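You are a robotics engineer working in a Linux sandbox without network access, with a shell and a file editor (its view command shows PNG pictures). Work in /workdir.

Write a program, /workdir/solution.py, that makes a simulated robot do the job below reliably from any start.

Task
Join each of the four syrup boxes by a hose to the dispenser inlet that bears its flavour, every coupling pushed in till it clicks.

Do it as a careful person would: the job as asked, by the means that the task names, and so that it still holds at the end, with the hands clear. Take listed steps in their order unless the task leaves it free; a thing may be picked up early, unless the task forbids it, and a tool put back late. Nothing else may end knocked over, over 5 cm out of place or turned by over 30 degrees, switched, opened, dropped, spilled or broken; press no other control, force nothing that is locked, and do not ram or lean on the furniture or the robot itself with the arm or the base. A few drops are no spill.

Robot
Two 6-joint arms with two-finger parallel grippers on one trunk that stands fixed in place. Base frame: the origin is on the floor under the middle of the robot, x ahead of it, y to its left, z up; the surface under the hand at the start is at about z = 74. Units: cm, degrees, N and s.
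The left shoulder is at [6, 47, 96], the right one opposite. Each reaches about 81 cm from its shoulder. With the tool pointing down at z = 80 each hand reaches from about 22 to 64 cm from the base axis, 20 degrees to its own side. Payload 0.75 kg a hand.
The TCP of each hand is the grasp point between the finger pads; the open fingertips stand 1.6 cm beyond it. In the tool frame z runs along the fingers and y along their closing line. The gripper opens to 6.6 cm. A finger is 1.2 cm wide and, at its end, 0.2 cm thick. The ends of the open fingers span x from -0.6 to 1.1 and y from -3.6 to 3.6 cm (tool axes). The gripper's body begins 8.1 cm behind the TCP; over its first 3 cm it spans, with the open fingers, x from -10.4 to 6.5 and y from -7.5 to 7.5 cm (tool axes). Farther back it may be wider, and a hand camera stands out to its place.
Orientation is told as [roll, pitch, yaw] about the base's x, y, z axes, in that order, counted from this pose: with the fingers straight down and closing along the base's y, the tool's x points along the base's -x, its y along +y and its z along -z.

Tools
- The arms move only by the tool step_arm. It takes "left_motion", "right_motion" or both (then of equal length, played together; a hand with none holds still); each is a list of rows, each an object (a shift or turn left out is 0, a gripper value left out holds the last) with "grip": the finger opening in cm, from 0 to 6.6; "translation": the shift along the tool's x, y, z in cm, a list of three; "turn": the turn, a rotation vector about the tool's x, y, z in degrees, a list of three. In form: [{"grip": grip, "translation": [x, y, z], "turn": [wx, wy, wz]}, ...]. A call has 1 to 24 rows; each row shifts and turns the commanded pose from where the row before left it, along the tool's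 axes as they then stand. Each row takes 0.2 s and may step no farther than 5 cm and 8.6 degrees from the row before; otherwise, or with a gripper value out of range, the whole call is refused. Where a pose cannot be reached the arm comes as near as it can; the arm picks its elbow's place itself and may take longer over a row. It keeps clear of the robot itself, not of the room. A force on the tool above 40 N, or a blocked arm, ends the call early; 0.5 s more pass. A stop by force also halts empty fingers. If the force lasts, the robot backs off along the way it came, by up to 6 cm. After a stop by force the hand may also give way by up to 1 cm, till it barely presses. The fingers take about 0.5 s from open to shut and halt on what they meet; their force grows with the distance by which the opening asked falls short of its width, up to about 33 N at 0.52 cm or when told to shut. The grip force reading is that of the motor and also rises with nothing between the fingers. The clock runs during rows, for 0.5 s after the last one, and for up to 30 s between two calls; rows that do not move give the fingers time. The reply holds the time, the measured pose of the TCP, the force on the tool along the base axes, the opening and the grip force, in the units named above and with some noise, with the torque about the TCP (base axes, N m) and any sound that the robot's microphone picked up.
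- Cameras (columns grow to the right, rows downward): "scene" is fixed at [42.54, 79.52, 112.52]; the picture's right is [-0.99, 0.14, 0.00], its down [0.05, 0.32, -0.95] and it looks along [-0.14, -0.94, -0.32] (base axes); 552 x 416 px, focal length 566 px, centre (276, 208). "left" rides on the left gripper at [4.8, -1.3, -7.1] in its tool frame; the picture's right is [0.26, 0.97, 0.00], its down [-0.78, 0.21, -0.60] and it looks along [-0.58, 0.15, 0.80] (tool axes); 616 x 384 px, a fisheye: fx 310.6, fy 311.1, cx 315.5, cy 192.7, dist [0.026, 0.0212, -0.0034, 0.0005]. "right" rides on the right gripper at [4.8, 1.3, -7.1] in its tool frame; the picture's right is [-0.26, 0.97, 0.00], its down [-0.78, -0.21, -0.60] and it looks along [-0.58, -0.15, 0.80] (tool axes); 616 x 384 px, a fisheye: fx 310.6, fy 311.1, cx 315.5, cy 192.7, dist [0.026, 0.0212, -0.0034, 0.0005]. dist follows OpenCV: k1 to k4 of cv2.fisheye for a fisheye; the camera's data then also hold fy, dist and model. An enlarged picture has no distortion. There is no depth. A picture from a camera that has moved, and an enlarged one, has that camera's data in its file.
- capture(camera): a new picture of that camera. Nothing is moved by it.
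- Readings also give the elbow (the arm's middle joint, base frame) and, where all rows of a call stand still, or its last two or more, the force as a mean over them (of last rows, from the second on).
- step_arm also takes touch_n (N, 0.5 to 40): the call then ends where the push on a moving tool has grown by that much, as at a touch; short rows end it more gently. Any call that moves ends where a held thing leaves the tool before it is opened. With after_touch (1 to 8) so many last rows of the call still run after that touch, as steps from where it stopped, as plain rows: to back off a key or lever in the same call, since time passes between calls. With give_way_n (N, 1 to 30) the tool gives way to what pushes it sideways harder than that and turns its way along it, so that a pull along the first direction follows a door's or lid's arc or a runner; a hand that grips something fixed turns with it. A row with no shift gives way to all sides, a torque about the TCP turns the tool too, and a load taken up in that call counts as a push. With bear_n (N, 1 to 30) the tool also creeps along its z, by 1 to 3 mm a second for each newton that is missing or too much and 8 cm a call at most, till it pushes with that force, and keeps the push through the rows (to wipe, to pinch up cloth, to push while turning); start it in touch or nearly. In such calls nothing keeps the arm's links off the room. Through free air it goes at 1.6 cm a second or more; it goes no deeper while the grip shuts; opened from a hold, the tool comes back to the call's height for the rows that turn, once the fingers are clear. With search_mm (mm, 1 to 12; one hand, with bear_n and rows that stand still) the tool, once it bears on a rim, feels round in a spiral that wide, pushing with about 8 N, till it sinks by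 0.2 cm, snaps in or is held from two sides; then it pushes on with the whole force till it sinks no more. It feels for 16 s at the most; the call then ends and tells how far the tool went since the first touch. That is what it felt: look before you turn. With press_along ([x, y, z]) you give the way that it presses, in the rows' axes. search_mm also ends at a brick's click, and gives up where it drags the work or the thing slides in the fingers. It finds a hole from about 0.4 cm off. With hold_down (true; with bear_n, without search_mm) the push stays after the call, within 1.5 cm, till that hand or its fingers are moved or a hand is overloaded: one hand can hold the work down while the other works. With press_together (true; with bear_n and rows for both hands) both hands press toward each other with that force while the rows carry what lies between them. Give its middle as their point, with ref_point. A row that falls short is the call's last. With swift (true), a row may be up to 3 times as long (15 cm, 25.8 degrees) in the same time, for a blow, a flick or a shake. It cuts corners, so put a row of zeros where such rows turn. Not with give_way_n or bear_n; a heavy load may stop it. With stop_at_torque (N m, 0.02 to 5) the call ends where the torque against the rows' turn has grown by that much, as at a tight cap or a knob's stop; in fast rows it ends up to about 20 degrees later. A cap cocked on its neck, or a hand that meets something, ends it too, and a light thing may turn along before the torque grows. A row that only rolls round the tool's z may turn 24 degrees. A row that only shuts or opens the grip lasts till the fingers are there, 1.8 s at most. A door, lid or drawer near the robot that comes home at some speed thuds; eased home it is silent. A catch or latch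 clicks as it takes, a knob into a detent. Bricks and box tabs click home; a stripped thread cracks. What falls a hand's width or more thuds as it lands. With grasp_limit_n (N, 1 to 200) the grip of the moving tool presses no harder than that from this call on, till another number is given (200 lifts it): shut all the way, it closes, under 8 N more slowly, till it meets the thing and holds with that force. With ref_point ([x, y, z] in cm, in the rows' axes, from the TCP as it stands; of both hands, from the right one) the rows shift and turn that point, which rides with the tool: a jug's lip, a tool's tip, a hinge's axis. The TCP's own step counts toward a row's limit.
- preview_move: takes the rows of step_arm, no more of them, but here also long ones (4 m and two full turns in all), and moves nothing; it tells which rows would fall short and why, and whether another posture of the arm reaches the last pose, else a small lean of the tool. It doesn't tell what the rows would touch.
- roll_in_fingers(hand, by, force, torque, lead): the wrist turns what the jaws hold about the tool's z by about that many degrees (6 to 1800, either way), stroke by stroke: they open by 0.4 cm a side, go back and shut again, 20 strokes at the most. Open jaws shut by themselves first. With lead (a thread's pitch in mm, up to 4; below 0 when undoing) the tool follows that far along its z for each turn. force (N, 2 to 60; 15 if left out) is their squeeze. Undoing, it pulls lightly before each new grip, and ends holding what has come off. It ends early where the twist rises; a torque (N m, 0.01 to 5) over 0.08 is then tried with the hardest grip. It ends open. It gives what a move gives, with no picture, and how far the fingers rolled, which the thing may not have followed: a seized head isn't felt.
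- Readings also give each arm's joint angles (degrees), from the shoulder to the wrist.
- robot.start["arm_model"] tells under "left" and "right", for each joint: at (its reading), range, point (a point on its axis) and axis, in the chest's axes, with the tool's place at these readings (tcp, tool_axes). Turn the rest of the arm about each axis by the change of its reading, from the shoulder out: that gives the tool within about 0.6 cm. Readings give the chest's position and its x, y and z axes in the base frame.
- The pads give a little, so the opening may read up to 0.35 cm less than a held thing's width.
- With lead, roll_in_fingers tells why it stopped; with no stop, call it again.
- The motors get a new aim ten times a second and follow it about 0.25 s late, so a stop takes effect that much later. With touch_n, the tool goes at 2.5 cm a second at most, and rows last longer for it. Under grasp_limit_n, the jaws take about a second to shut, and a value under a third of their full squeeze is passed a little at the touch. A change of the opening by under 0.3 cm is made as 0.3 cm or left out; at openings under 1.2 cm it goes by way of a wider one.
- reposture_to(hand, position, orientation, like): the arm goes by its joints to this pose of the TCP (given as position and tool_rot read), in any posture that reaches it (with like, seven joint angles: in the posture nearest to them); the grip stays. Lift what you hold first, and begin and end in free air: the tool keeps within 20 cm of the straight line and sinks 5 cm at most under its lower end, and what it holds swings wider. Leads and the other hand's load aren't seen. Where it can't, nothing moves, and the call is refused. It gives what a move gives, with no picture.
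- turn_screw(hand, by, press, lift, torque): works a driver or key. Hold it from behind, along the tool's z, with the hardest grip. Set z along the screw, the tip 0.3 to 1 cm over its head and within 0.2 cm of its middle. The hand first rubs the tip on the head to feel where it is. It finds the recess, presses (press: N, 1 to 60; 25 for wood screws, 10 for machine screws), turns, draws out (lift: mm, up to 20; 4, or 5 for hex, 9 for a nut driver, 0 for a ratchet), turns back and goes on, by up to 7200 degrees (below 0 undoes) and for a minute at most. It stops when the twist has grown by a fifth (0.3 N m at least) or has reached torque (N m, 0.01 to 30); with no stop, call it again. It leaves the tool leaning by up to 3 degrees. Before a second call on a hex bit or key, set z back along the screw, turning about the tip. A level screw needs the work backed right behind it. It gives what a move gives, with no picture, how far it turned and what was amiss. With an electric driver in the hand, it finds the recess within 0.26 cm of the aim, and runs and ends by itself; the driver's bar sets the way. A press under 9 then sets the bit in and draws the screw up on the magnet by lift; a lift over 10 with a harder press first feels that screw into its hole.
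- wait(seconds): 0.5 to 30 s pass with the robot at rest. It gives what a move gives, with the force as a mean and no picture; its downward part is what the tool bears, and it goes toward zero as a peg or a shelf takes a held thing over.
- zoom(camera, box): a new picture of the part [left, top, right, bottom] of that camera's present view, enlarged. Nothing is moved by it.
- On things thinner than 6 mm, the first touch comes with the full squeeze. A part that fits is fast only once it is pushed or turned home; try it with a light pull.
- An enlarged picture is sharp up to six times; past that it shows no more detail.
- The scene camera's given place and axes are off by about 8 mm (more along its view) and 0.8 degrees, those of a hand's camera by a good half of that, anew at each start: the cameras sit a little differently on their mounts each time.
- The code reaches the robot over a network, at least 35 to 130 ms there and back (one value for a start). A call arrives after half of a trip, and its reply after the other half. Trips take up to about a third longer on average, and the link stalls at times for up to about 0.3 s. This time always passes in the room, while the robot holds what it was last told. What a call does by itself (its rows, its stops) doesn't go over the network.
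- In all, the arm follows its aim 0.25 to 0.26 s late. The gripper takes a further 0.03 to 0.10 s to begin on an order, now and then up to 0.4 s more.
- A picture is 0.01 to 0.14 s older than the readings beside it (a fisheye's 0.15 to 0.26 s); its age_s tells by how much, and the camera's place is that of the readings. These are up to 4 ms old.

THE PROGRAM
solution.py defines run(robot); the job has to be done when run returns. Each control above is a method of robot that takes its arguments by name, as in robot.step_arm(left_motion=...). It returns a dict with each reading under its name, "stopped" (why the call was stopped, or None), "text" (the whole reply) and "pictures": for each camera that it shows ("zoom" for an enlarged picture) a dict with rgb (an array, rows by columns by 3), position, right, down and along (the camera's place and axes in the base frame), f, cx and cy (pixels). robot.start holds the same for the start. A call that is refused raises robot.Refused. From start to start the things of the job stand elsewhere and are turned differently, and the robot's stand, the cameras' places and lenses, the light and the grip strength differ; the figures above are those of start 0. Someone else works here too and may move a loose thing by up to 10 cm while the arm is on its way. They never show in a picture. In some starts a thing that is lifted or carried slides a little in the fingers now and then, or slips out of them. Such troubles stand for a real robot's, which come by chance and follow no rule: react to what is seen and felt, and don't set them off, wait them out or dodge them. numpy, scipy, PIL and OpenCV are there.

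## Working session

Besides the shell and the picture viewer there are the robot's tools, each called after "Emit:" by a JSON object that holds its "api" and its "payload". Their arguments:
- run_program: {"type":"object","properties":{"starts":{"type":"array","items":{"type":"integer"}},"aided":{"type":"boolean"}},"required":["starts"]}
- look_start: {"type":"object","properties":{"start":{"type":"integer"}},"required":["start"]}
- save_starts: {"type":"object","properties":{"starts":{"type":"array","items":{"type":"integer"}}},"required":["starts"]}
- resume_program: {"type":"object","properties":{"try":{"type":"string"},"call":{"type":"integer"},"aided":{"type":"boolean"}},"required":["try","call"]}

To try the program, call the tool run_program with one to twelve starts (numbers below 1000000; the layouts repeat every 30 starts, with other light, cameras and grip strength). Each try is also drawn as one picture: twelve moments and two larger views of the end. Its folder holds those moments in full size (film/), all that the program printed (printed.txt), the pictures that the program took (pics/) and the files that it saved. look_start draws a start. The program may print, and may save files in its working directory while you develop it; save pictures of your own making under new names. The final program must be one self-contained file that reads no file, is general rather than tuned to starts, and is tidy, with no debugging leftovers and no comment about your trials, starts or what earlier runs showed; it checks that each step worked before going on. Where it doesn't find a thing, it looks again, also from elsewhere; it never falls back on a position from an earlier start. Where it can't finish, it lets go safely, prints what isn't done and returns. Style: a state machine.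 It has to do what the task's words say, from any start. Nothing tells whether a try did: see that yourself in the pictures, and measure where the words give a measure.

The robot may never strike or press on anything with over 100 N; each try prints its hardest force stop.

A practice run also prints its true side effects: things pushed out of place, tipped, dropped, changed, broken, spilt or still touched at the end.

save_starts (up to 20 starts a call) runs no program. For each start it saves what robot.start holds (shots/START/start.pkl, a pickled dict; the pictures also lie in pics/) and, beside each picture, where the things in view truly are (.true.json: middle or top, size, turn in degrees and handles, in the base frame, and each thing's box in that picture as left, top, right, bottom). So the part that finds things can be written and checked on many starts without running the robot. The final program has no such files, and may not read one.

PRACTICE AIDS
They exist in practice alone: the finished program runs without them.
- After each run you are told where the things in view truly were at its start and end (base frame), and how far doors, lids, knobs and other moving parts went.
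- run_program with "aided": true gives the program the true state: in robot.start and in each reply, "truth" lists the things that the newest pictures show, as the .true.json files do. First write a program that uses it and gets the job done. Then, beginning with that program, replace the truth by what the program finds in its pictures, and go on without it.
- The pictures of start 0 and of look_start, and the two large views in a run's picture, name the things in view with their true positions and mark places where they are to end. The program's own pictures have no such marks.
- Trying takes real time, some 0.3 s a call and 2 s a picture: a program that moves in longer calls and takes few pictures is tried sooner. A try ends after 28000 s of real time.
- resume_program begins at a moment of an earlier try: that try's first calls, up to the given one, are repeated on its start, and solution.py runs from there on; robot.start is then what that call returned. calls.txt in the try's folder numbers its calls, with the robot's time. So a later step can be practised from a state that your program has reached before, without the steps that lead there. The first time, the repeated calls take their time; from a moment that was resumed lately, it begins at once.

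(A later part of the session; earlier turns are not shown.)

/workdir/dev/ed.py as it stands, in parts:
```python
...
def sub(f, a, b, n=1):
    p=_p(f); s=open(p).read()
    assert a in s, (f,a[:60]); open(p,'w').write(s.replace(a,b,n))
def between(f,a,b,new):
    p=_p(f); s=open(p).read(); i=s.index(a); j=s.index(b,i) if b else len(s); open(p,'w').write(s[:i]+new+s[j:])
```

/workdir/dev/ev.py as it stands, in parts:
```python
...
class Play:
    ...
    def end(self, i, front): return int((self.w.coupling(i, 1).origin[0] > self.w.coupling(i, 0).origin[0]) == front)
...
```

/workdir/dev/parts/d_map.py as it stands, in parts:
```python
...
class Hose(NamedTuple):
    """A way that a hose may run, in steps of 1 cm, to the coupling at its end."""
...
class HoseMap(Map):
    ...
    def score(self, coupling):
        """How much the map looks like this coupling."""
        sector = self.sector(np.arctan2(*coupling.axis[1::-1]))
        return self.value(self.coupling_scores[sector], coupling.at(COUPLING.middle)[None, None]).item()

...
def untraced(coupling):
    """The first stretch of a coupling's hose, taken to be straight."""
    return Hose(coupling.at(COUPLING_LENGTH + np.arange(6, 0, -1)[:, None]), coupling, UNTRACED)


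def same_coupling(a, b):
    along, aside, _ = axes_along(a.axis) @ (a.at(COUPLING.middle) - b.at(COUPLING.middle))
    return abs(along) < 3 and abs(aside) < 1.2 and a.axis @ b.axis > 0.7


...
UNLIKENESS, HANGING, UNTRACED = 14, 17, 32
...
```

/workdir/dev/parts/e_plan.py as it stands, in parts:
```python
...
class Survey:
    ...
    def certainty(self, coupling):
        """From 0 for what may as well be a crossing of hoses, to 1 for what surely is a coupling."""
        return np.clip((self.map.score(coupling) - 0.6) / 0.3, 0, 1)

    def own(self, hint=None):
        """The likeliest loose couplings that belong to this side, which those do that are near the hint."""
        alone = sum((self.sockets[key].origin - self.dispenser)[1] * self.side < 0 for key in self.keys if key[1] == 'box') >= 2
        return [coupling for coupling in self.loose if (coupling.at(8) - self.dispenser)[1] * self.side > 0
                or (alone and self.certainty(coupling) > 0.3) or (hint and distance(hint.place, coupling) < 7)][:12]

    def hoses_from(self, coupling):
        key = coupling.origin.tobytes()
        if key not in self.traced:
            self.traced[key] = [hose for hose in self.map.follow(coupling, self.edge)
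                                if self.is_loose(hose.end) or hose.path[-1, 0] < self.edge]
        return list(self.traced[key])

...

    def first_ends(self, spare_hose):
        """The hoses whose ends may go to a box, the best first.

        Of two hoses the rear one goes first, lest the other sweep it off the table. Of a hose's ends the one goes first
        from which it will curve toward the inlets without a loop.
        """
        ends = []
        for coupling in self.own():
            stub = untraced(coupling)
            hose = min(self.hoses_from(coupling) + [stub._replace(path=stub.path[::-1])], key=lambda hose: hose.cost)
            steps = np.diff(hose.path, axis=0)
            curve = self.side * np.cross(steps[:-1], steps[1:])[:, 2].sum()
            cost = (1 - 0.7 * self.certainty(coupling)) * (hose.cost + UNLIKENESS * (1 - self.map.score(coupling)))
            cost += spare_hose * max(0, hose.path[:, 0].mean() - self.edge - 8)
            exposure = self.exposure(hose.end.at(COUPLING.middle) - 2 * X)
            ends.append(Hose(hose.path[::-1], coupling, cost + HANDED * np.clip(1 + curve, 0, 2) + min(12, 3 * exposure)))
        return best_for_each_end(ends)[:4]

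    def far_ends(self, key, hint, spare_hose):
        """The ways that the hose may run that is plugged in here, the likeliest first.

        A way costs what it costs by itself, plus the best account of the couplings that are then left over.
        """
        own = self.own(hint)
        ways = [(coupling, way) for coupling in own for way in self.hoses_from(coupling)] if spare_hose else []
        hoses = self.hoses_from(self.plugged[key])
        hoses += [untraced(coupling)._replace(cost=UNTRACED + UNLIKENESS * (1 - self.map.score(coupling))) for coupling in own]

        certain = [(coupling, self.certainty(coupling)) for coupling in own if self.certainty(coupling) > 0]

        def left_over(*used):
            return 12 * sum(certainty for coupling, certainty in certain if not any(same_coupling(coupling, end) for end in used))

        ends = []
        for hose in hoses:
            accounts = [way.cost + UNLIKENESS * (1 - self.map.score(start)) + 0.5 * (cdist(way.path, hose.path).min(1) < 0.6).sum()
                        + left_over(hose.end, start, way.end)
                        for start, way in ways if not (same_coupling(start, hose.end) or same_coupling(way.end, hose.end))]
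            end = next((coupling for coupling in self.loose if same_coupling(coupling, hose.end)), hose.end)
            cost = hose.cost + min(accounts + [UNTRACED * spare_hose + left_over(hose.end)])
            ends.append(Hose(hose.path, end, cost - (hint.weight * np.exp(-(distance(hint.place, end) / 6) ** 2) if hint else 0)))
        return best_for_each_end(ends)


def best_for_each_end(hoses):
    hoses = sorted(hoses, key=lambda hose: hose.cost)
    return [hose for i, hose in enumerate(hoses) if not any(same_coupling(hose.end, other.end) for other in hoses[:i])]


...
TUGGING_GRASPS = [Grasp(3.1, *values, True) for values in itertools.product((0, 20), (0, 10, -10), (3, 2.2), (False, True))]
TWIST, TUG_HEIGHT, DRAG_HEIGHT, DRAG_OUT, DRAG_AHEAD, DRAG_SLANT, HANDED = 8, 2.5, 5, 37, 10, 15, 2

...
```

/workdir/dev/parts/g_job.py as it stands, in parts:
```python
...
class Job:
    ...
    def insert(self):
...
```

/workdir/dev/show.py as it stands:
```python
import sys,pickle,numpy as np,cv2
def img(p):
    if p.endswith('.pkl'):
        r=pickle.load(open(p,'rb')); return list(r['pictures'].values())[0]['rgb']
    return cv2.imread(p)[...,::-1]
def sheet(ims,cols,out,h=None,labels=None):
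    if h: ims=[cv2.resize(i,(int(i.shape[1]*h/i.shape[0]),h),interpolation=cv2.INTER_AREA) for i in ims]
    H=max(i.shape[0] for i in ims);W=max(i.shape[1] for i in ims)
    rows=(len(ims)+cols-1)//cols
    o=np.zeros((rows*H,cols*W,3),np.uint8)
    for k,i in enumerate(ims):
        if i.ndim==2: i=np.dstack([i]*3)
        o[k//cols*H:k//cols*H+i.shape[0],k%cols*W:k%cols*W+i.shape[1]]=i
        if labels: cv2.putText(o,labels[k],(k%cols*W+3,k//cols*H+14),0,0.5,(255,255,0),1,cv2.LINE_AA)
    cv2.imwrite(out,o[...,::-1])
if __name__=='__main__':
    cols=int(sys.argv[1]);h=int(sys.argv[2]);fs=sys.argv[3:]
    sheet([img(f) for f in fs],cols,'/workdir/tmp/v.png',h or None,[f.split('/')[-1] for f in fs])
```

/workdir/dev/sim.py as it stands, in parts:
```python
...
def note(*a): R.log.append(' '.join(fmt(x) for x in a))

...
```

```bash
cd /workdir; export OMP_NUM_THREADS=1 OPENBLAS_NUM_THREADS=1; python3 dev/sr.py b all | cut -c1-260; cat dev/sr.py; cat dev/hs.py
```

```text
b ok 24/30 steps 18.2 time 67 {'LOST': 1, 'slip': 7, 'TAUT': 1} {'shift': 37, 'drag': 59, '!go_t:coudoeopewhe': 39, 'fetch': 80, '!pick:finholwhathe': 9, '!choo:cousee': 1, 'WRONG': 4, 'PHANTOM': 21, '!choo:clewhicouend': 6, '?': 7, 'OTHER': 2, '!choo:cougra':
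0.1 ok 0:gb L|gi R|mb R|mi L shift|4:mi L|lb L drag|lb L|li L shift|!go_t:coudoeopewhe|8:li L fetch|li R|pb R drag|!pick:finholwhathe|pb R drag|12:pb R|pi R fetch|pi R shift|pi R
1.1 ok 0:gb L|gi R|mb R|mi R|4:lb L drag|!pick:finholwhathe|lb L drag|lb L|li L shift|8:li R|pb R drag|pb R|pi R|!go_t:coudoeopewhe|12:pi R fetch|pi R
2.1 BAD LOST 0:gb L|gi R|mb R|mi R|4:!choo:cousee
3.1 BAD 0:gb L|gi L shift WRONG|gi R WRONG|mb R|4:mi L shift|mi L PHANTOM|!go_t:coudoeopewhe|mi L fetch|!choo:clewhicouend|8:mi L PHANTOM|!go_t:coudoeopewhe|mi R fetch ?|mi R shift ? PHANTOM|!go_t:coudoeopewhe|mi R shift PHANTOM|!go_t:coudoeopewhe|12:mi R shif
4.1 BAD 0:mb R|mi L|gb L|!choo:clewhicouend|4:gi L fetch OTHER|!choo:cougra|!choo:cougra|gi L fetch|8:gi L fetch|gi L fetch|gi L fetch|gi L fetch|12:gi L fetch|gi L fetch|!choo:cougra|gi L fetch OTHER|16:!choo:cougra|!choo:cougra|!choo:cougra|!choo:cougra|20:g
5.1 ok 0:mb R|mi L|gb L|gi L|4:pb R drag|pb R|pi R PHANTOM|!go_t:coudoeopewhe|pi R fetch|8:pi R|lb L drag|lb L|li L|!go_t:coudoeopewhe|12:li L fetch|li L
6.1 ok 0:gb L|gi R|mb R|mi R|4:lb L drag|lb L|li L|pb R drag|8:pb R|pi R
7.1 ok slip 0:mb R|mi L|gb L|gi L|4:pb R drag|pb R|!carr:helthileftoo|pb R drag|pb R|!inse:helthileftoo|8:pb R drag|pb R|!pick:helthileftoo|pb R|pi R|12:lb L drag|lb L|li L
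8.1 ok 0:gb L|gi R|mb R|mi R|4:lb L drag|lb L|li L|pb R drag|8:pb R|pi R|!go_t:coudoeopewhe|pi R fetch|pi R
9.1 ok 0:mb R|mi L|gb L|gi L|4:pb R drag|pb R|pi R|lb L drag|8:lb L|li L|!go_t:coudoeopewhe|li L fetch|li L
10.1 ok 0:gb L|gi R shift|gi R|mb R|4:mi R|lb L drag|lb L|li L|8:pb R drag|pb R|pi R shift|pi R
11.1 ok 0:mb R|mi L shift|mi L|gb L|4:gi L|pb R drag|!pick:finholwhathe|pb R drag|!pick:finholwhathe|pb R drag|8:pb R|pi R|lb L drag|lb L|12:li L
12.1 BAD slip 0:mb R|!inse:helthileftoo|mb R|!pick:fincomdowsom|mb R|!pick:finholwhathe|mb R|!pick:fincomdowsom|4:mb R|!pick:fincomdowsom|mb R|!choo:clewhicouend|mi L shift ? WRONG|8:mi R shift|mi L|gb L|gi R shift|12:gi R|pb R drag|pb R|pi R|!go_t:coudoeopewh
13.1 ok 0:gb L|gi R shift|gi R|mb R|4:mi R|lb L drag|lb L|li L|8:pb R drag|!pick:finholwhathe|pb R drag|pb R|pi R
14.1 ok slip 0:mb R|mi L shift|mi L|!pick:fincomdowsom|!choo:clewhicouend|4:mi L|!pick:fincomdowsom|mi L PHANTOM|!go_t:coudoeopewhe|mi L fetch|mi L WRONG|!go_t:coudoeopewhe|8:mi L fetch ?|!pick:fincomdowsom|mi L fetch|mi L PHANTOM|!go_t:coudoeopewhe|mi R shift
15.1 ok 0:gb L|gi R|mb R|mi L shift|4:mi L PHANTOM|!go_t:coudoeopewhe|mi R fetch|mi R fetch|mi R fetch|8:!choo:clewhicouend|mi L|lb L drag|lb L|12:li L shift|li R|pb R drag|pb R|16:pi R
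16.1 ok 0:mb R|mi L|gb L|!choo:clewhicouend|4:gi L shift ?|gi L shift ?|gi L|pb R drag|8:pb R|pi R fetch|pi R|lb L PHANTOM|!go_t:coudoeopewhe|12:lb L drag|lb L|li L|!go_t:coudoeopewhe|li L fetch|16:li L fetch|li L fetch|li L
17.1 BAD TAUT 0:mb R|mi L|gb L|gi L|4:pb R drag|pb R|pi R|!go_t:coudoeopewhe|pi R fetch|8:pi R|lb L drag|lb L|li L|!pick:for|12:li L
18.1 ok 0:mb R|mi L|gb L|gi R|4:pb R drag|pb R|!pick:fincomdowsom|pb R|!pick:fincomdowsom|pb R|!pick:fincomdowsom|8:pb R|!pick:fincomdowsom|pb R|!pick:fincomdowsom|pb R fetch|pb R|12:pi R|lb L drag|lb L|li L
19.1 ok slip 0:mb R|mi L shift|!pick:helthileftoo|mi L shift|mi L PHANTOM|4:gb L|gi L|pb R drag|pb R|8:pi R|lb L drag|lb L|li L
20.1 BAD 0:mb R|mi L shift|mi L|gb L|4:gi L fetch|gi L fetch|gi L fetch|gi L fetch|8:gi L fetch|gi L fetch|gi L fetch|gi L fetch|12:gi L fetch|gi L fetch|gi L fetch|gi L fetch|16:gi L fetch|gi L fetch|gi L fetch|gi L fetch|20:gi L fetch|gi L fetch|gi L fetch|g
21.1 ok 0:gb L|gi R|mb R|mi R|4:lb L drag|lb L|li L|!go_t:coudoeopewhe|li L fetch|8:li R|pb R drag|pb R|pi R fetch|12:pi R PHANTOM|!go_t:coudoeopewhe|pi R fetch|pi R
22.1 ok 0:mb R|mi R shift|mi L|gb L|4:gi R shift|!go_t:therooloocou|gi R shift|!go_t:therooloocou|gi R shift|!go_t:therooloocou|gi R shift|!go_t:therooloocou|8:gi L fetch|gi R|pb R|pi R|12:lb L drag|lb L|li L
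23.1 ok 0:mb R|mi L|gb L|gi L|4:pb R PHANTOM|!go_t:coudoeopewhe|pb R drag|pb R|pi R|8:lb L drag|lb L|li L
24.1 ok 0:gb L|gi R|mb R|mi R|4:lb L drag|lb L|li L|pb R drag|8:pb R|pi R|!go_t:coudoeopewhe|pi R fetch|pi R
25.1 ok slip 0:mb R|mi L shift|mi L|gb L|4:gi L|pb R drag|pb R|pi R shift|!go_t:coudoeopewhe|8:pi R fetch|pi L|lb L drag|lb L|!pick:helthileftoo|12:lb L|li L
26.1 ok slip 0:mb R|mi L|gb L|gi L|4:pb R drag|pb R|!carr:helthileftoo|pb R|pi R|!go_t:coudoeopewhe|8:pi R fetch|pi L|!carr:helthileftoo|pi R|!carr:helthileftoo|pi R|12:lb L drag|lb L|li L shift|!go_t:coudoeopewhe|li L fetch|16:li L
27.1 ok slip 0:mb R|mi L|gb L|gi L|4:pb R drag|pb R|pi R|!pick:helthileftoo|pi R|8:lb L drag|!pick:finholwhathe|lb L drag|lb L|li L|!go_t:coudoeopewhe|12:li L fetch|li L
28.1 ok 0:mb R|mi L shift|mi L|gb L|4:gi L|pb R drag|pb R|pi R|8:lb L drag|lb L|li L
29.1 ok 0:gb L|gi R|mb R|mi R|4:lb L drag|lb L|li L|!go_t:coudoeopewhe|li L fetch|8:li R|pb R drag|pb R|pi R
"""sr.py NAME [all|bad|N]: results of a model run;  sr.py NAME v COLS H case:i,j-k ... : sheet;  sr.py NAME l case from to: log"""
import sys,json,pickle,cv2,numpy as np
from collections import Counter
sys.path.insert(0,'/workdir/dev')
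from show import sheet
name=sys.argv[1]; mode=sys.argv[2] if len(sys.argv)>2 else 'bad'
get=lambda c: pickle.load(open(f'/workdir/tmp/sim/{name}_{c}.pkl','rb'))
if mode=='v':
    ims=[]
    for a in sys.argv[5:]:
        c,idx=a.split(':'); I=get(c)['ims']
        for r in idx.split(','):
            lo,hi=(r.split('-')+[r])[:2]; ims+=[cv2.imdecode(i,1) for i in I[int(lo):int(hi)+1]]
    sheet(ims,int(sys.argv[3]),'/workdir/tmp/v.png',int(sys.argv[4]))
elif mode=='l':
    k=-1
    for l in get(sys.argv[3])['log']:
        if l.startswith('MAP'): k=int(l.split()[1])
        if int(sys.argv[4])<=k<=int(sys.argv[5]) and not l.startswith('   down'): print(l[:600 if 'Trace' in l else 190] if 'Trace' not in l else l[-900:])
else:
    R=[json.loads(l) for l in open(f'/workdir/tmp/sim/{name}.txt')]; R.sort(key=lambda r:[int(x) for x in r['name'].split('.')])
    print(name,f"ok {sum(r['ok'] for r in R)}/{len(R)} steps {np.mean([len(r['story']) for r in R]):.1f} time {np.mean([r['t'] for r in R]):.0f}",dict(Counter(e for r in R for e in set(r['events']))),
          dict(Counter(w for r in R for s in r['story'] for w in (s.split()[2:] if s[0]!='!' else [s]))))
    for r in R:
        if mode=='all' or not r['ok'] or mode.isdigit() and len(r['story'])>=int(mode):
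            if mode=='0': continue
            k=0; out=[]
            for s in r['story']:
                if s[0]!='!' or s.startswith('!choo'): s=f'{k}:'*(k%4==0)+s; k+=1
                out.append(s)
            print(r['name'],'ok' if r['ok'] else 'BAD',*sorted(set(r['events'])),'|'.join(out)[:420])
"""A small hose model of my own, for comparing ways of moving the hoses. cm outside, SI inside."""
exec(open('/workdir/dev/off.py').read())
import mujoco
N = 18
PAR = dict(Lg=11., mc=20., twist=0.8, mu=0.9, muh=0.9, gap=6.4, damp=0.05)

def rest_shape(gap):
    """Nodes of the U: starts at the origin, runs along +x, turns left."""
    r = gap / 2; leg = (54 - np.pi * r) / 2; s = np.linspace(0, 54, N + 1); a = np.clip((s - leg) / r, 0, np.pi)
    P = np.c_[np.minimum(s, leg) + r * np.sin(a) - np.maximum(0, s - leg - np.pi * r), r * (1 - np.cos(a)), 0 * s]
    return P

def hose_xml(i, p):
    rho = 0.06; EI = (p['Lg'] / 100) ** 3 * rho * 9.81; P = rest_shape(p['gap']) / 100; L = 0.54 / N; k = EI / L
    def coupling(name, at, d):
        f = lambda s: ' '.join(f'{v:.5f}' for v in at + d * s / 100)
        m = p['mc'] / 100 * rho
        return (f'<geom type="capsule" size="0.0055" fromto="{f(0.3)} {f(1.2)}" mass="{0.05 * m}" class="h"/>'
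                f'<geom type="cylinder" size="0.009" fromto="{f(1.0)} {f(4.2)}" mass="{0.8 * m}" class="h" contype="1" conaffinity="1"/>'
                f'<geom type="capsule" size="0.0038" fromto="{f(4.2)} {f(5.35)}" mass="{0.15 * m}" class="h" contype="1" conaffinity="1"/>'
                f'<site name="{name}" pos="{f(5.7)}" xyaxes="{-d[0]} 0 0 0 {-d[0]} 0"/>')
    s = f'<body name="h{i}_0" pos="0 0 0"><freejoint/>'; ang = 0
    for j in range(N):
        d = P[j + 1] - P[j]; a = np.arctan2(d[1], d[0]); l = np.linalg.norm(d)
        if j:
            s += f'<body name="h{i}_{j}" pos="{prev:.5f} 0 0" euler="0 0 {a - ang}">'
            s += f'<joint type="ball" stiffness="{k}" damping="{k * p["damp"]}" armature="2e-6"/>'
        ang, prev = a, l
        s += f'<geom type="capsule" size="0.004" fromto="0 0 0 {l:.5f} 0 0" mass="{rho * L}" class="h"/>'
        if j == 0: s += coupling(f'c{i}0', np.zeros(3), -X)
        if j == N - 1: s += coupling(f'c{i}1', l * X, X) + f'<site name="e{i}" pos="{l} 0 0"/>'
    return s + '</body>' * N

def quat(R):
    x, y, z, w = Rotation.from_matrix(R).as_quat(); return np.array([w, x, y, z])

class World:
    DT = 0.004
    def __init__(self, sockets, count=2, par=None):
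        p = self.par = {**PAR, **(par or {})}; self.sockets, self.count = sockets, count
        d = middle_of_inlets(sockets); self.xf, self.yd = d[:2]; self.edge = self.xf - 29
        g = f'<geom type="box" pos="{(self.edge + 35) / 100} {self.yd / 100} 0.72" size="0.35 0.62 0.02" friction="{p["mu"]}" priority="1"/>'
        g += f'<geom type="box" pos="0.04 0 0.86" size="0.128 0.6 0.035"/><geom type="plane" size="2 2 1"/>'
        def block(l, a, b, w, top):
            c = l.at((a + b) / 2); return f'<geom type="box" pos="{c[0] / 100} {c[1] / 100} {(74 + top / 2) / 100}" size="{(b - a) / 200} {w / 100} {top / 200}" euler="0 0 {np.arctan2(l.axis[1], l.axis[0])}"/>'
        for (fl, kind), l in sockets.items():
            g += f'<geom type="cylinder" size="0.0125" fromto="{" ".join(str(v / 100) for v in np.r_[l.at(0.05), l.at(2.2)])}" contype="2" conaffinity="2"/>'
            if kind == 'box': g += block(l, 2.2, 23, 5.5, 11.5)
        g += block(Line(d, X), 2.2, 23, 11.5, 8.5) + block(Line(d, X), 7, 23, 11.5, 30)
        names = [f'{i}{e}' for i in range(count) for e in (0, 1)]
        xml = f'''<mujoco><compiler angle="radian"/><option timestep="{self.DT}" integrator="implicitfast" cone="elliptic" impratio="10" tolerance="1e-6" iterations="20"/>
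        <default><geom solref="0.008 1" friction="0.6"/><default class="h"><geom friction="{p['muh']}" contype="3" conaffinity="3"/></default></default>
        <worldbody>{g}{''.join(hose_xml(i, p) for i in range(count))}{''.join(f'<body name="m{n}" mocap="true"><site name="m{n}"/></body>' for n in names)}<body name="mh" mocap="true"/></worldbody>
        <equality>{''.join(f'<weld site1="m{n}" site2="c{n}" active="false" solref="0.008 1" solimp="0.995 0.999 0.001" torquescale="1"/>' for n in names)}<weld body1="mh" body2="h0_1" relpose="0 0 0 1 0 0 0" active="false" solref="0.008 1" solimp="0.99 0.999 0.001" torquescale="0.1"/></equality></mujoco>'''
        self.m = mujoco.MjModel.from_xml_string(xml); self.d = mujoco.MjData(self.m)
        self.bodies = [[self.m.body(f'h{i}_{j}').id for j in range(N)] for i in range(count)]
        self.plugged, self.film, self.pull = {}, None, 0

    def place(self, i, a, b, bend, tip=(0, 0), lift=0):
        """Lays hose i at rest with its couplings' middles near a and b and its bend toward `bend`."""
        a, b = np.array(a[:2]), np.array(b[:2]); mid = (a + b) / 2; u = unit(np.r_[np.array(bend[:2]) - mid, 0])
        R = axes_along(u).T @ turn(np.radians(tip[0]) * X); centre = np.r_[mid, 74.95 + lift] + 2.85 * u
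        R = R @ turn(np.radians(tip[1]) * Y)
        adr = self.m.jnt_qposadr[self.m.body(f'h{i}_0').jntadr[0]]
        self.d.qpos[adr:adr + 7] = np.r_[(centre - R @ [0, self.par['gap'] / 2, 0]) / 100, quat(R)]
        mujoco.mj_forward(self.m, self.d)

    def run(self, t):
        mujoco.mj_step(self.m, self.d, max(1, int(t / self.DT)))

    def settle(self):
        for _ in range(100):
            mujoco.mj_step(self.m, self.d); self.d.qvel *= 0.3
        self.run(0.6)

    def nodes(self, i):
        return np.vstack([self.d.xpos[self.bodies[i]], self.d.site(f'e{i}').xpos]) * 100

    def frame(self, i, e):
        s = self.d.site(f'c{i}{e}'); return Pose(s.xpos * 100, s.xmat.reshape(3, 3).copy())

    def coupling(self, i, e):
        f = self.frame(i, e); return Line(f.position, f.axes[:, 0])

    def set(self, i, e, f):
        self.d.mocap_pos[2 * i + e] = f.position / 100; self.d.mocap_quat[2 * i + e] = quat(f.axes)

    def grab(self, i, e, grasp):
        """Takes a coupling; it turns level in the fingers."""
        f = self.frame(i, e); c = self.coupling(i, e); level = unit(c.axis * LEVEL)
        self.set(i, e, f); self.d.eq_active[2 * i + e] = 1; self.key = i, e
        line = Line(c.at(3.3) - 3.3 * level, level); self.hand = grasp.pose(line); self.held = line.to_tool(self.hand)
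        self.rel = Pose(self.hand.to_tool(f.position), self.hand.axes.T @ f.axes)
        self.rel2 = Pose(self.held.origin, self.hand.axes.T @ turn_between(c.axis, level) @ f.axes)
        return self.hand

    def grab_hose(self, i, j, hand):
        b = self.bodies[i][j]; f = Pose(self.d.xpos[b] * 100, self.d.xmat[b].reshape(3, 3).copy())
        self.key = self.count, 0; self.set(*self.key, f); self.m.eq_obj2id[2 * self.count] = b; self.d.eq_active[2 * self.count] = 1
        self.hand, self.rel, self.rel2 = hand, Pose(hand.to_tool(f.position), hand.axes.T @ f.axes), None

    def follow(self, poses, step=4.5):
        for goal in poses:
            a = self.hand; shift, spin = goal.position - a.position, turn_vector(a.axes.T @ goal.axes)
            t = 0.2 * (int(max(np.linalg.norm(shift) / step, np.linalg.norm(spin) / np.radians(1.8 * step))) + 1); n = int(t / 0.02)
            spins = turn(spin * (np.arange(1, n + 1) / n)[:, None])
            for k in range(n):
                h = Pose(a.position + shift * (k + 1) / n, a.axes @ spins[k])
                if self.rel2 is not None and k == min(5, n - 1): self.rel, self.rel2 = self.rel2, None
                self.set(*self.key, Pose(h.to_base(self.rel.position), h.axes @ self.rel.axes)); self.run(0.02)
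            self.hand = goal
            ne = self.d.ne
            if ne > 6: self.pull = max(self.pull, np.linalg.norm(self.d.efc_force[:ne].reshape(-1, 6)[np.flatnonzero(self.d.eq_active) != 2 * self.key[0] + self.key[1], :3], axis=1).max())

    def plug(self, key, roll=0):
        s = self.sockets[key]
        self.follow([plugging_pose(self.held, s, 4.5, roll)], 3); self.run(0.3)
        self.follow([plugging_pose(self.held, s, 0.1, roll)], 2); self.run(0.5); self.plugged[key] = self.key

    def release(self):
        i, e = self.key; self.d.eq_active[2 * i + e] = 0; self.run(0.6)
        for _ in range(6): self.run(0.3 * (abs(self.d.qvel).max() > 0.3))

    def draw(self, text='', side=0, k=3.2):
        lo, hi = (-62, 62) if not side else sorted((-22 * side, 62 * side))
        im = np.full((int(48 * k), int((hi - lo) * k), 3), (70, 100, 140), 'u1')
        px = lambda p: np.round(np.stack([(self.yd + hi - np.asarray(p)[..., 1]) * k, (self.xf + 8 - np.asarray(p)[..., 0]) * k], -1) * 8).astype('i4')
        im[int(37 * k):] = (120, 110, 80)
        for (fl, kind), l in self.sockets.items():
            cv2.line(im, px(l.origin), px(l.at(2.2)), (0, 0, 0), int(2.5 * k), 8, 3)
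            cv2.line(im, px(l.at(5)), px(l.at(20)), (200, 160, 100), int(6 * k), 8, 3)
        segs = []
        for i in range(self.count):
            P = self.nodes(i); P = np.array([np.interp(np.arange(0, N + .01, .25), np.arange(N + 1), c) for c in P.T]).T
            col = [(255, 255, 255), (255, 220, 60), (120, 255, 255), (255, 160, 255)][i]
            segs += [(a[2] + b[2], a, b, col, 0.7) for a, b in zip(P, P[1:])]
            for e in (0, 1):
                c = self.coupling(i, e); segs += [(2 * c.at(3)[2], c.at(2.3), c.at(3.9), col, 1.7), (2 * c.at(3)[2], c.at(0.3), c.at(5.7), col, 0.7)]
        for z, a, b, col, w in sorted(segs, key=lambda s: s[0]):
            f = 0.45 if z < 140 else np.clip(0.7 + (z - 148.8) / 6, 0.7, 1)
            cv2.line(im, px(a), px(b), tuple(int(c * f) for c in col), max(1, int(w * k)), cv2.LINE_AA, 3)
        cv2.putText(im, text, (3, im.shape[0] - 5), 0, 0.42, (255, 255, 0), 1)
        return im

def layout(start):
    """The sockets and the hoses (two couplings' middles and the bend) of a saved start."""
    T = {}
    for f in glob.glob(f'/workdir/shots/{start}/pics/*.true.json') + glob.glob(f'/workdir/runs/0*_start{start}/none'):
        for t in json.load(open(f))['things']: T[(t['name'], round(t['centre'][0]), round(t['centre'][1]))] = t
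    things = list(T.values()); S = truth_marks([t for t in things if 'hose' not in t['name']])[1]
    if ('mint', 'inlet') not in S:
        yd = 5 * round([t for t in things if 'mat' in t['name']][0]['centre'][1] / 5); xf = 5 * round((max(l.origin[0] for l in S.values()) - 0.3) / 5) + 1.3
        for n, dy in zip(('mint', 'lemon', 'grape', 'peach'), (7.5, 2.5, -2.5, -7.5)): S[n, 'inlet'] = Line(np.array([xf, yd + dy, 78.2]), X)
    xf, yd, _ = middle_of_inlets(S)
    for n, dy in zip(('lemon', 'grape', 'mint', 'peach'), (34, 20, -20, -34)): S.setdefault((n, 'box'), Line(np.array([xf - 1, yd + dy, 78.2]), X))
    H = {1: [], -1: []}
    for t in things:
        if t['name'] == 'syrup hose':
            K = np.array(t['corners']); K = K[np.argsort(abs(K[:, 1] - yd))]; u = unit((K[2] + K[3] - K[0] - K[1]) * LEVEL)
            H[int(np.sign(t['centre'][1] - yd))].append((K[0] - 2.85 * u, K[1] - 2.85 * u, (K[2] + K[3]) / 2))
    for side in H: H[side].sort(key=lambda h: h[0][0] + h[1][0])
    return S, H

def fake_survey(w):
    plugged = {k: plugged_in(w.sockets[k]) for k in w.plugged}
    return types.SimpleNamespace(sockets=w.sockets, plugged=plugged, obstacles=Obstacles(w.sockets, plugged), edge=w.edge, dispenser=np.array([w.xf, w.yd, 78.2]))

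def do_lift(w):
    l = w.hand.shifted(2 * UP); w.follow([l, l.shifted(2 * w.held.to_base(w.hand).axis + UP), backed_off(l, 5).raised_to(CARRY_HEIGHT)], 2.5); w.run(0.4)

def do_carry(w, arm, key, roll=None):
    s = w.sockets[key]
    if roll is None: roll = (plugging_roll(arm, fake_survey(w), key, s, w.held, 0) or (0, 0))[1]
    axes = plugging_pose(w.held, s, 0, roll).axes
    for sight in ((-4.5, -7, 20), (-4.5, 7, 20), (-10, -9, 24), (-2, 9, 24)):
        pose = Pose(s.origin - axes @ (arm.camera + np.multiply(sight, [1, -arm.side, 1])), axes).raised_to(CARRY_HEIGHT)
        if arm.reaches(pose): break
    w.follow(arm.route(w.hand, pose), 3.5); w.run(0.6)
    front = plugging_pose(w.held, s, 4.5, roll); w.follow(arm.route(w.hand, front.shifted(front.axes @ [0, -1.2 * arm.side, 0] + 0.7 * UP)), 3)
    w.plug(key, roll)
```

```bash
cd /workdir; export OMP_NUM_THREADS=1 OPENBLAS_NUM_THREADS=1; python3 dev/sr.py c all | cut -c1-200; python3 dev/sr.py c v 6 200 0.1:1-6 7.1:1-6 16.1:1-8
```

```text
c ok 8/23 steps 30.2 time 109 {'guard': 5, 'TAUT': 1, 'slip': 7} {'shift': 245, '!choo:clewhicouend': 17, '?': 18, '!pick:finholwhathe': 34, 'fetch': 101, '!pick:fincomdowsom': 21, 'drag': 22, 'WRONG'
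0.1 BAD 0:gb L|gi L shift|gi R shift|gi L shift|4:gi L shift|gi L shift|gi L shift|gi L shift|8:gi L shift|gi L shift|gi L shift|gi L shift|12:gi L shift|gi L shift|gi L shift|gi L shift|16:gi L shift
1.1 ok 0:gb L|gi R|mb R|!choo:clewhicouend|4:mi R shift ?|!pick:finholwhathe|mi R shift ?|!pick:finholwhathe|mi R|!pick:finholwhathe|mi R|!pick:finholwhathe|8:mi R|!pick:finholwhathe|mi R fetch|mi R f
2.1 ok guard 0:gb L|gi L shift|!pick:fincomdowsom|gi L fetch|gi R shift|4:gi L shift|!pick:fincomdowsom|!choo:clewhicouend|gi L shift|!pick:finholwhathe|gi R shift ? WRONG|8:gi L fetch|gi R|mb R|mi R|
3.1 BAD TAUT 0:gb L|!choo:clewhicouend|gi L shift|gi R shift|4:gi L fetch OTHER|gi L shift ? PHANTOM|!go_t:coudoeopewhe|gi R WRONG|mb R|8:!choo:clewhicouend|mi L WRONG|!pick:finholwhathe|mi L WRONG|lb
4.1 BAD guard 0:mb R|mi R shift|mi L|gb L|4:!choo:clewhicouend|gi L shift ?|gi L|pb R drag|8:pb R|pi R PHANTOM|!go_t:coudoeopewhe|!choo:cougra|pi R fetch|!draw:hoscau|12:pi R fetch|pi R|!go_t:coudoeop
5.1 ok 0:mb R|mi R shift|!pick:fincomdowsom|mi R shift|!pick:finholwhathe|mi R shift|!pick:finholwhathe|4:mi R fetch|mi R shift|mi R shift|mi R shift|8:mi L shift|!choo:clewhicouend|mi L WRONG|gb L|12
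6.1 BAD 0:gb L|gi L shift|!pick:finholwhathe|gi L shift|!pick:fincomdowsom|gi L fetch|4:gi L shift|gi R shift|gi L shift|gi L shift|8:gi R shift|gi L shift|gi R shift|gi L shift|12:gi R shift|gi L shi
7.1 BAD slip 0:mb R|mi R shift|mi R shift|mi R shift|4:mi R shift|!pick:finholwhathe|mi R shift|!pick:fincomdowsom|!choo:clewhicouend|mi R shift|8:mi R shift|!put_:helthileftoo|mi R shift|mi R shift|m
8.1 ok slip 0:gb L|gi L shift|gi R shift|gi R|4:mb R|mi R|lb L drag|lb L|8:li L fetch|li R|pb R drag|pb R|!pick:helthileftoo|12:pb R|pi R fetch|pi R fetch|pi R
9.1 BAD slip 0:mb R|mi R fetch|mi R shift|!choo:clewhicouend|4:mi R shift|mi R shift|mi R shift|mi R shift|8:mi R shift|!pick:helthileftoo|mi R shift|mi R shift|mi L WRONG|12:gb L|!choo:clewhicouend|g
10.1 BAD 0:gb L|gi R|mb R|!choo:clewhicouend|4:mi R shift ?|!pick:finholwhathe|mi R shift ?|!pick:finholwhathe|mi R|!pick:finholwhathe|mi R|!pick:finholwhathe|8:mi R fetch OTHER|mi R|lb L drag|lb L|12
11.1 ok 0:mb R|mi R shift|mi L shift|mi L|4:gb L|gi L|pb R drag|pb R|8:pi R|lb L drag|lb L|li L
12.1 BAD slip 0:mb R|!inse:helthileftoo|mb R|mi R shift|mi R shift|4:mi R shift|mi R shift|mi R shift|!choo:clewhicouend|8:mi R shift|mi R shift|mi R shift ?|mi R shift|12:mi R shift|mi R shift ?|mi R
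13.1 BAD guard slip 0:gb L|gi R|mb R|mi R|!pick:finholwhathe|4:mi R|lb L drag|lb L|li L fetch|8:li R|pb R drag|pb R|!pick:helthileftoo|pb R|12:pi R fetch|!draw:hoscau|pi R fetch|!draw:hoscau|pi R fetc
14.1 BAD slip 0:mb R|mi R shift|!pick:finholwhathe|mi R shift|!pick:finholwhathe|mi R shift|4:!choo:clewhicouend|mi R shift|!pick:helthileftoo|mi R shift|!put_:helthileftoo|mi R shift|8:mi R shift|mi 
15.1 BAD guard 0:gb L|gi L shift|!pick:finholwhathe|gi L shift|gi R shift|4:gi R PHANTOM|!pick:fincomdowsom|gi R WRONG|mb R|mi R shift|8:!choo:clewhicouend|mi L shift ?|mi R shift WRONG|mi L WRONG|12:
16.1 BAD 0:mb R|mi R shift|!pick:fincomdowsom|mi R shift|!pick:fincomdowsom|mi R fetch|4:mi R shift|!pick:fincomdowsom|mi R shift|mi R shift|mi R shift|8:mi R shift|mi R shift|mi R shift|mi R shift|12
17.1 BAD 0:mb R|mi R shift|!pick:finholwhathe|mi R shift|!pick:fincomdowsom|mi R fetch|4:mi L shift|mi L WRONG|gb L WRONG|gi L PHANTOM|!go_t:coudoeopewhe|8:!choo:clewhicouend|gi L fetch ? OTHER|gi L W
18.1 BAD slip 0:mb R|mi R shift|mi R shift|mi R shift|4:mi R shift|mi L shift|mi R shift|mi R shift|8:mi R shift|!pick:helthileftoo|mi R shift|!pick:finholwhathe|mi L WRONG|gb L WRONG|12:gi L fetch VH
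19.1 ok 0:mb R|mi R|gb L|gi L|!pick:fincomdowsom|4:gi L|!pick:fincomdowsom|gi L|!pick:fincomdowsom|gi L fetch|gi R|8:pb R drag|pb R|pi R shift|pi R|12:lb L drag|lb L|li L shift|li L
20.1 ok 0:mb R|mi R shift|!pick:fincomdowsom|mi R fetch|mi R shift|4:mi L shift|mi L|gb L|!choo:clewhicouend|8:gi L shift ? WRONG|gi L shift ?|gi L shift PHANTOM|!go_t:coudoeopewhe|gi L|12:pb R drag|p
21.1 BAD 0:gb L|gi L shift|gi R shift|gi L shift|4:gi L shift|gi L shift|gi L shift|gi L shift|!pick:finholwhathe|8:gi L shift|gi L shift|!pick:finholwhathe|gi L shift|gi L shift|12:gi L shift|!pick:f
22.1 ok guard 0:mb R|mi R shift|mi L|gb L|4:gi L shift|gi R shift|!go_t:coudoeopewhe|gi R fetch|!choo:clewhicouend|8:gi R|pb R drag|pb R|pi R fetch|12:pi R|!go_t:coudoeopewhe|pi R fetch|pi R|lb L drag
```

```bash
cd /workdir; export OMP_NUM_THREADS=1 OPENBLAS_NUM_THREADS=1; python3 dev/sr.py b v 5 260 6.1:0-9 3.1:0-1 4.1:2-3 20.1:3-4 2.1:3-6
```

```text
(no output)
```

View /workdir/tmp/v.png

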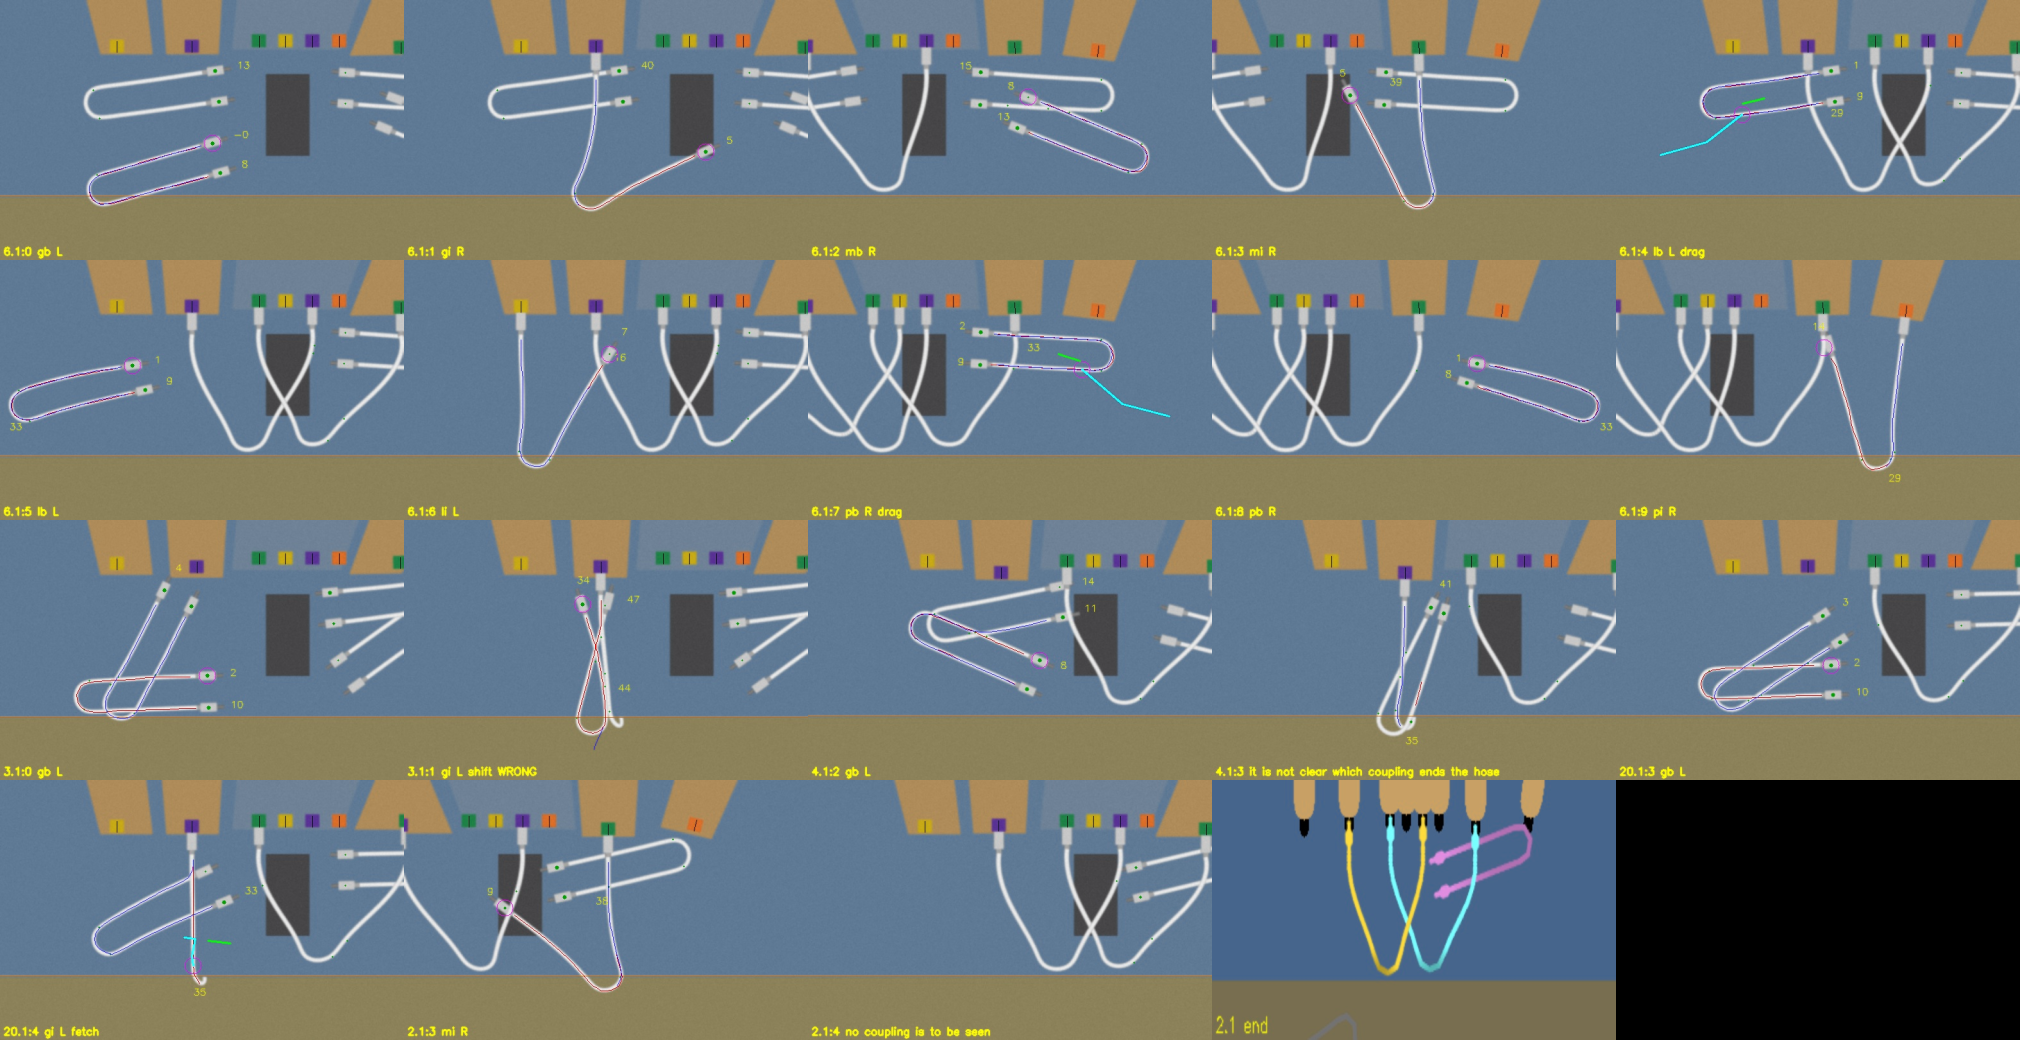

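```bash
cd /workdir/dev; cat ed.py; cat > /tmp/e1.py <<'EOF'
import sys; sys.path.insert(0,'/workdir/dev')
from ed import *
between('e_plan', "    def first_ends(self, spare_hose):", "    def far_ends(", '''    def first_ends(self, spare_hose):
        """The hoses whose ends may go to a box, the best first.

        Of two hoses that lie apart the rear one goes first, lest the other sweep it off the table; of two that cross the
        front one does, lest it hold the other back. Of a hose's ends the one goes first from which it will curve toward
        the inlets without a loop.
        """
        hoses = []
        for coupling in self.own():
            stub = untraced(coupling)
            path, far_end, cost = min(self.hoses_from(coupling) + [stub._replace(path=stub.path[::-1])], key=lambda hose: hose.cost)
            steps = np.diff(path, axis=0)
            curve = self.side * np.cross(steps[:-1], steps[1:])[:, 2].sum()
            cost = (1 - 0.7 * self.certainty(coupling)) * (cost + UNLIKENESS * (1 - self.map.score(coupling)))
            hoses.append((Hose(path[::-1], coupling, cost + HANDED * np.clip(1 - curve, 0, 2)), far_end))
        certain = [(hose, far_end) for hose, far_end in hoses if self.certainty(hose.end) > 0.5]
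        crossed = any(cdist(a.path, b.path).min() < CROSSED and not same_coupling(a.end, b_end) and not same_coupling(b.end, a_end)
                      for (a, a_end), (b, b_end) in itertools.combinations(certain, 2))
        note('  crossed', crossed)
        ends = []
        for hose, _ in hoses:
            ahead = self.dispenser[0] - 8 - hose.end.origin[0] if crossed else hose.path[:, 0].mean() - self.edge - 8
            ends.append(hose._replace(cost=hose.cost + spare_hose * max(0, ahead)))
        return best_for_each_end(ends)[:4]

''')
sub('e_plan', "DRAG_SLANT, HANDED = 8, 2.5, 5, 37, 10, 15, 2", "DRAG_SLANT, HANDED, CROSSED = 8, 2.5, 5, 37, 10, 15, 4, 1.2")
EOF
python3 /tmp/e1.py; grep -n "def first_ends" -A3 parts/e_plan.py | head; grep -n "def far_ends" parts/e_plan.py; sed -n 1,32p sim.py
```

```text
def _p(f): return f if f.startswith('/') else '/workdir/dev/'+('parts/' if f[1]=='_' else '')+f
def sub(f, a, b, n=1):
    p=_p(f); s=open(p).read()
    assert a in s, (f,a[:60]); open(p,'w').write(s.replace(a,b,n))
def between(f,a,b,new):
    p=_p(f); s=open(p).read(); i=s.index(a); j=s.index(b,i) if b else len(s); open(p,'w').write(s[:i]+new+s[j:])
125:    def first_ends(self, spare_hose):
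126-        """The hoses whose ends may go to a box, the best first.
127-
128-        Of two hoses the rear one goes first, lest the other sweep it off the table. Of a hose's ends the one goes first
143:    def far_ends(self, key, hint, spare_hose):
"""Runs the real state machine on my own hose model, with drawn maps.  sim.py NAME cases... [k=v]"""
exec(open('/workdir/dev/ev.py').read())
import traceback, shutil
OPT = dict(slip=0.02, trouble=1, rounds=30)
R = None
def note(*a): R.log.append(' '.join(fmt(x) for x in a))

class Shot:
    def __init__(self, eye):
        w = R.w; self.eye, self.axes = eye, np.eye(3)
        self.hoses = [(w.nodes(i), w.coupling(i, 0), w.coupling(i, 1)) for i in range(w.count)]
    def ray(self, p): return -UP

def smooth(P):
    from scipy.interpolate import CubicSpline
    return CubicSpline(np.arange(len(P)), P)(np.arange(0, len(P) - .99, 1 / 4))

def draw_map(self, pictures, low, high, height):
    self.low, self.height = np.array(low[:2]), height; shot, w = pictures[-1], R.w; eye = shot.eye
    size = ((np.array(high[:2]) - self.low) / self.CELL).astype(int); self.points = self.point(np.indices(size).T + 0.5); K = 2
    im = np.full((size[1] * K, size[0] * K, 3), (140, 130, 90), 'u1')
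    grow = lambda p: (eye[2] - height) / np.maximum(eye[2] - np.asarray(p)[..., 2:], 5)
    px = lambda p: np.round((((eye + (np.asarray(p) - eye) * grow(p))[..., :2] - self.low) / self.CELL * K - 0.5) * 8).astype('i4')
    def poly(P, col): cv2.fillConvexPoly(im, px(np.array(P)), col, cv2.LINE_AA, 3)
    def bar(a, b, r, col):
        A, B = px(a).astype(float), px(b).astype(float); d = B - A; n = np.array([-d[1], d[0]]) / (np.hypot(*d) + 1e-6); s = r * grow(a)[0] / self.CELL * K * 8
        if np.hypot(*d) < 0.8 * np.linalg.norm(a - b) / self.CELL * K * 8: cv2.circle(im, A.astype('i4'), int(0.8 * s), col, -1, cv2.LINE_AA, 3)
        d = d / (np.hypot(*d) + 1e-6) * 5
        cv2.fillConvexPoly(im, np.array([A + n * s - d, B + n * s + d, B - n * s + d, A - n * s - d]).astype('i4'), col, cv2.LINE_AA, 3)
    segs = []
    for P, *C in shot.hoses:
        P = smooth(P); segs += [((a[2] + b[2]) / 2, a, b, 0.4, 235) for a, b in zip(P, P[1:])]Traceback (most recent call last):
  File "/tmp/e1.py", line 3, in <module>
    between('e_plan', "    def first_ends(self, spare_hose):", "    def far_ends(", '''    def first_ends(self, spare_hose):
    ~~~~~~~^^^^^^^^^^^^^^^^^^^^^^^^^^^^^^^^^^^^^^^^^^^^^^^^^^^^^^^^^^^^^^^^^^^^^^^^^^^^^^^^^^^^^^^^^^^^^^^^^^^^^^^^^^^^^^^^^
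            """The hoses whose ends may go to a box, the best first.
            ^^^^^^^^^^^^^^^^^^^^^^^^^^^^^^^^^^^^^^^^^^^^^^^^^^^^^^^^
    ...<22 lines>...
    
    
    ''')
    ^^^^
  File "/workdir/dev/ed.py", line 6, in between
    p=_p(f); s=open(p).read(); i=s.index(a); j=s.index(b,i) if b else len(s); open(p,'w').write(s[:i]+new+s[j:])
               ~~~~^^^
FileNotFoundError: [Errno 2] No such file or directory: '/workdir/dev/parts/e_plan'
```

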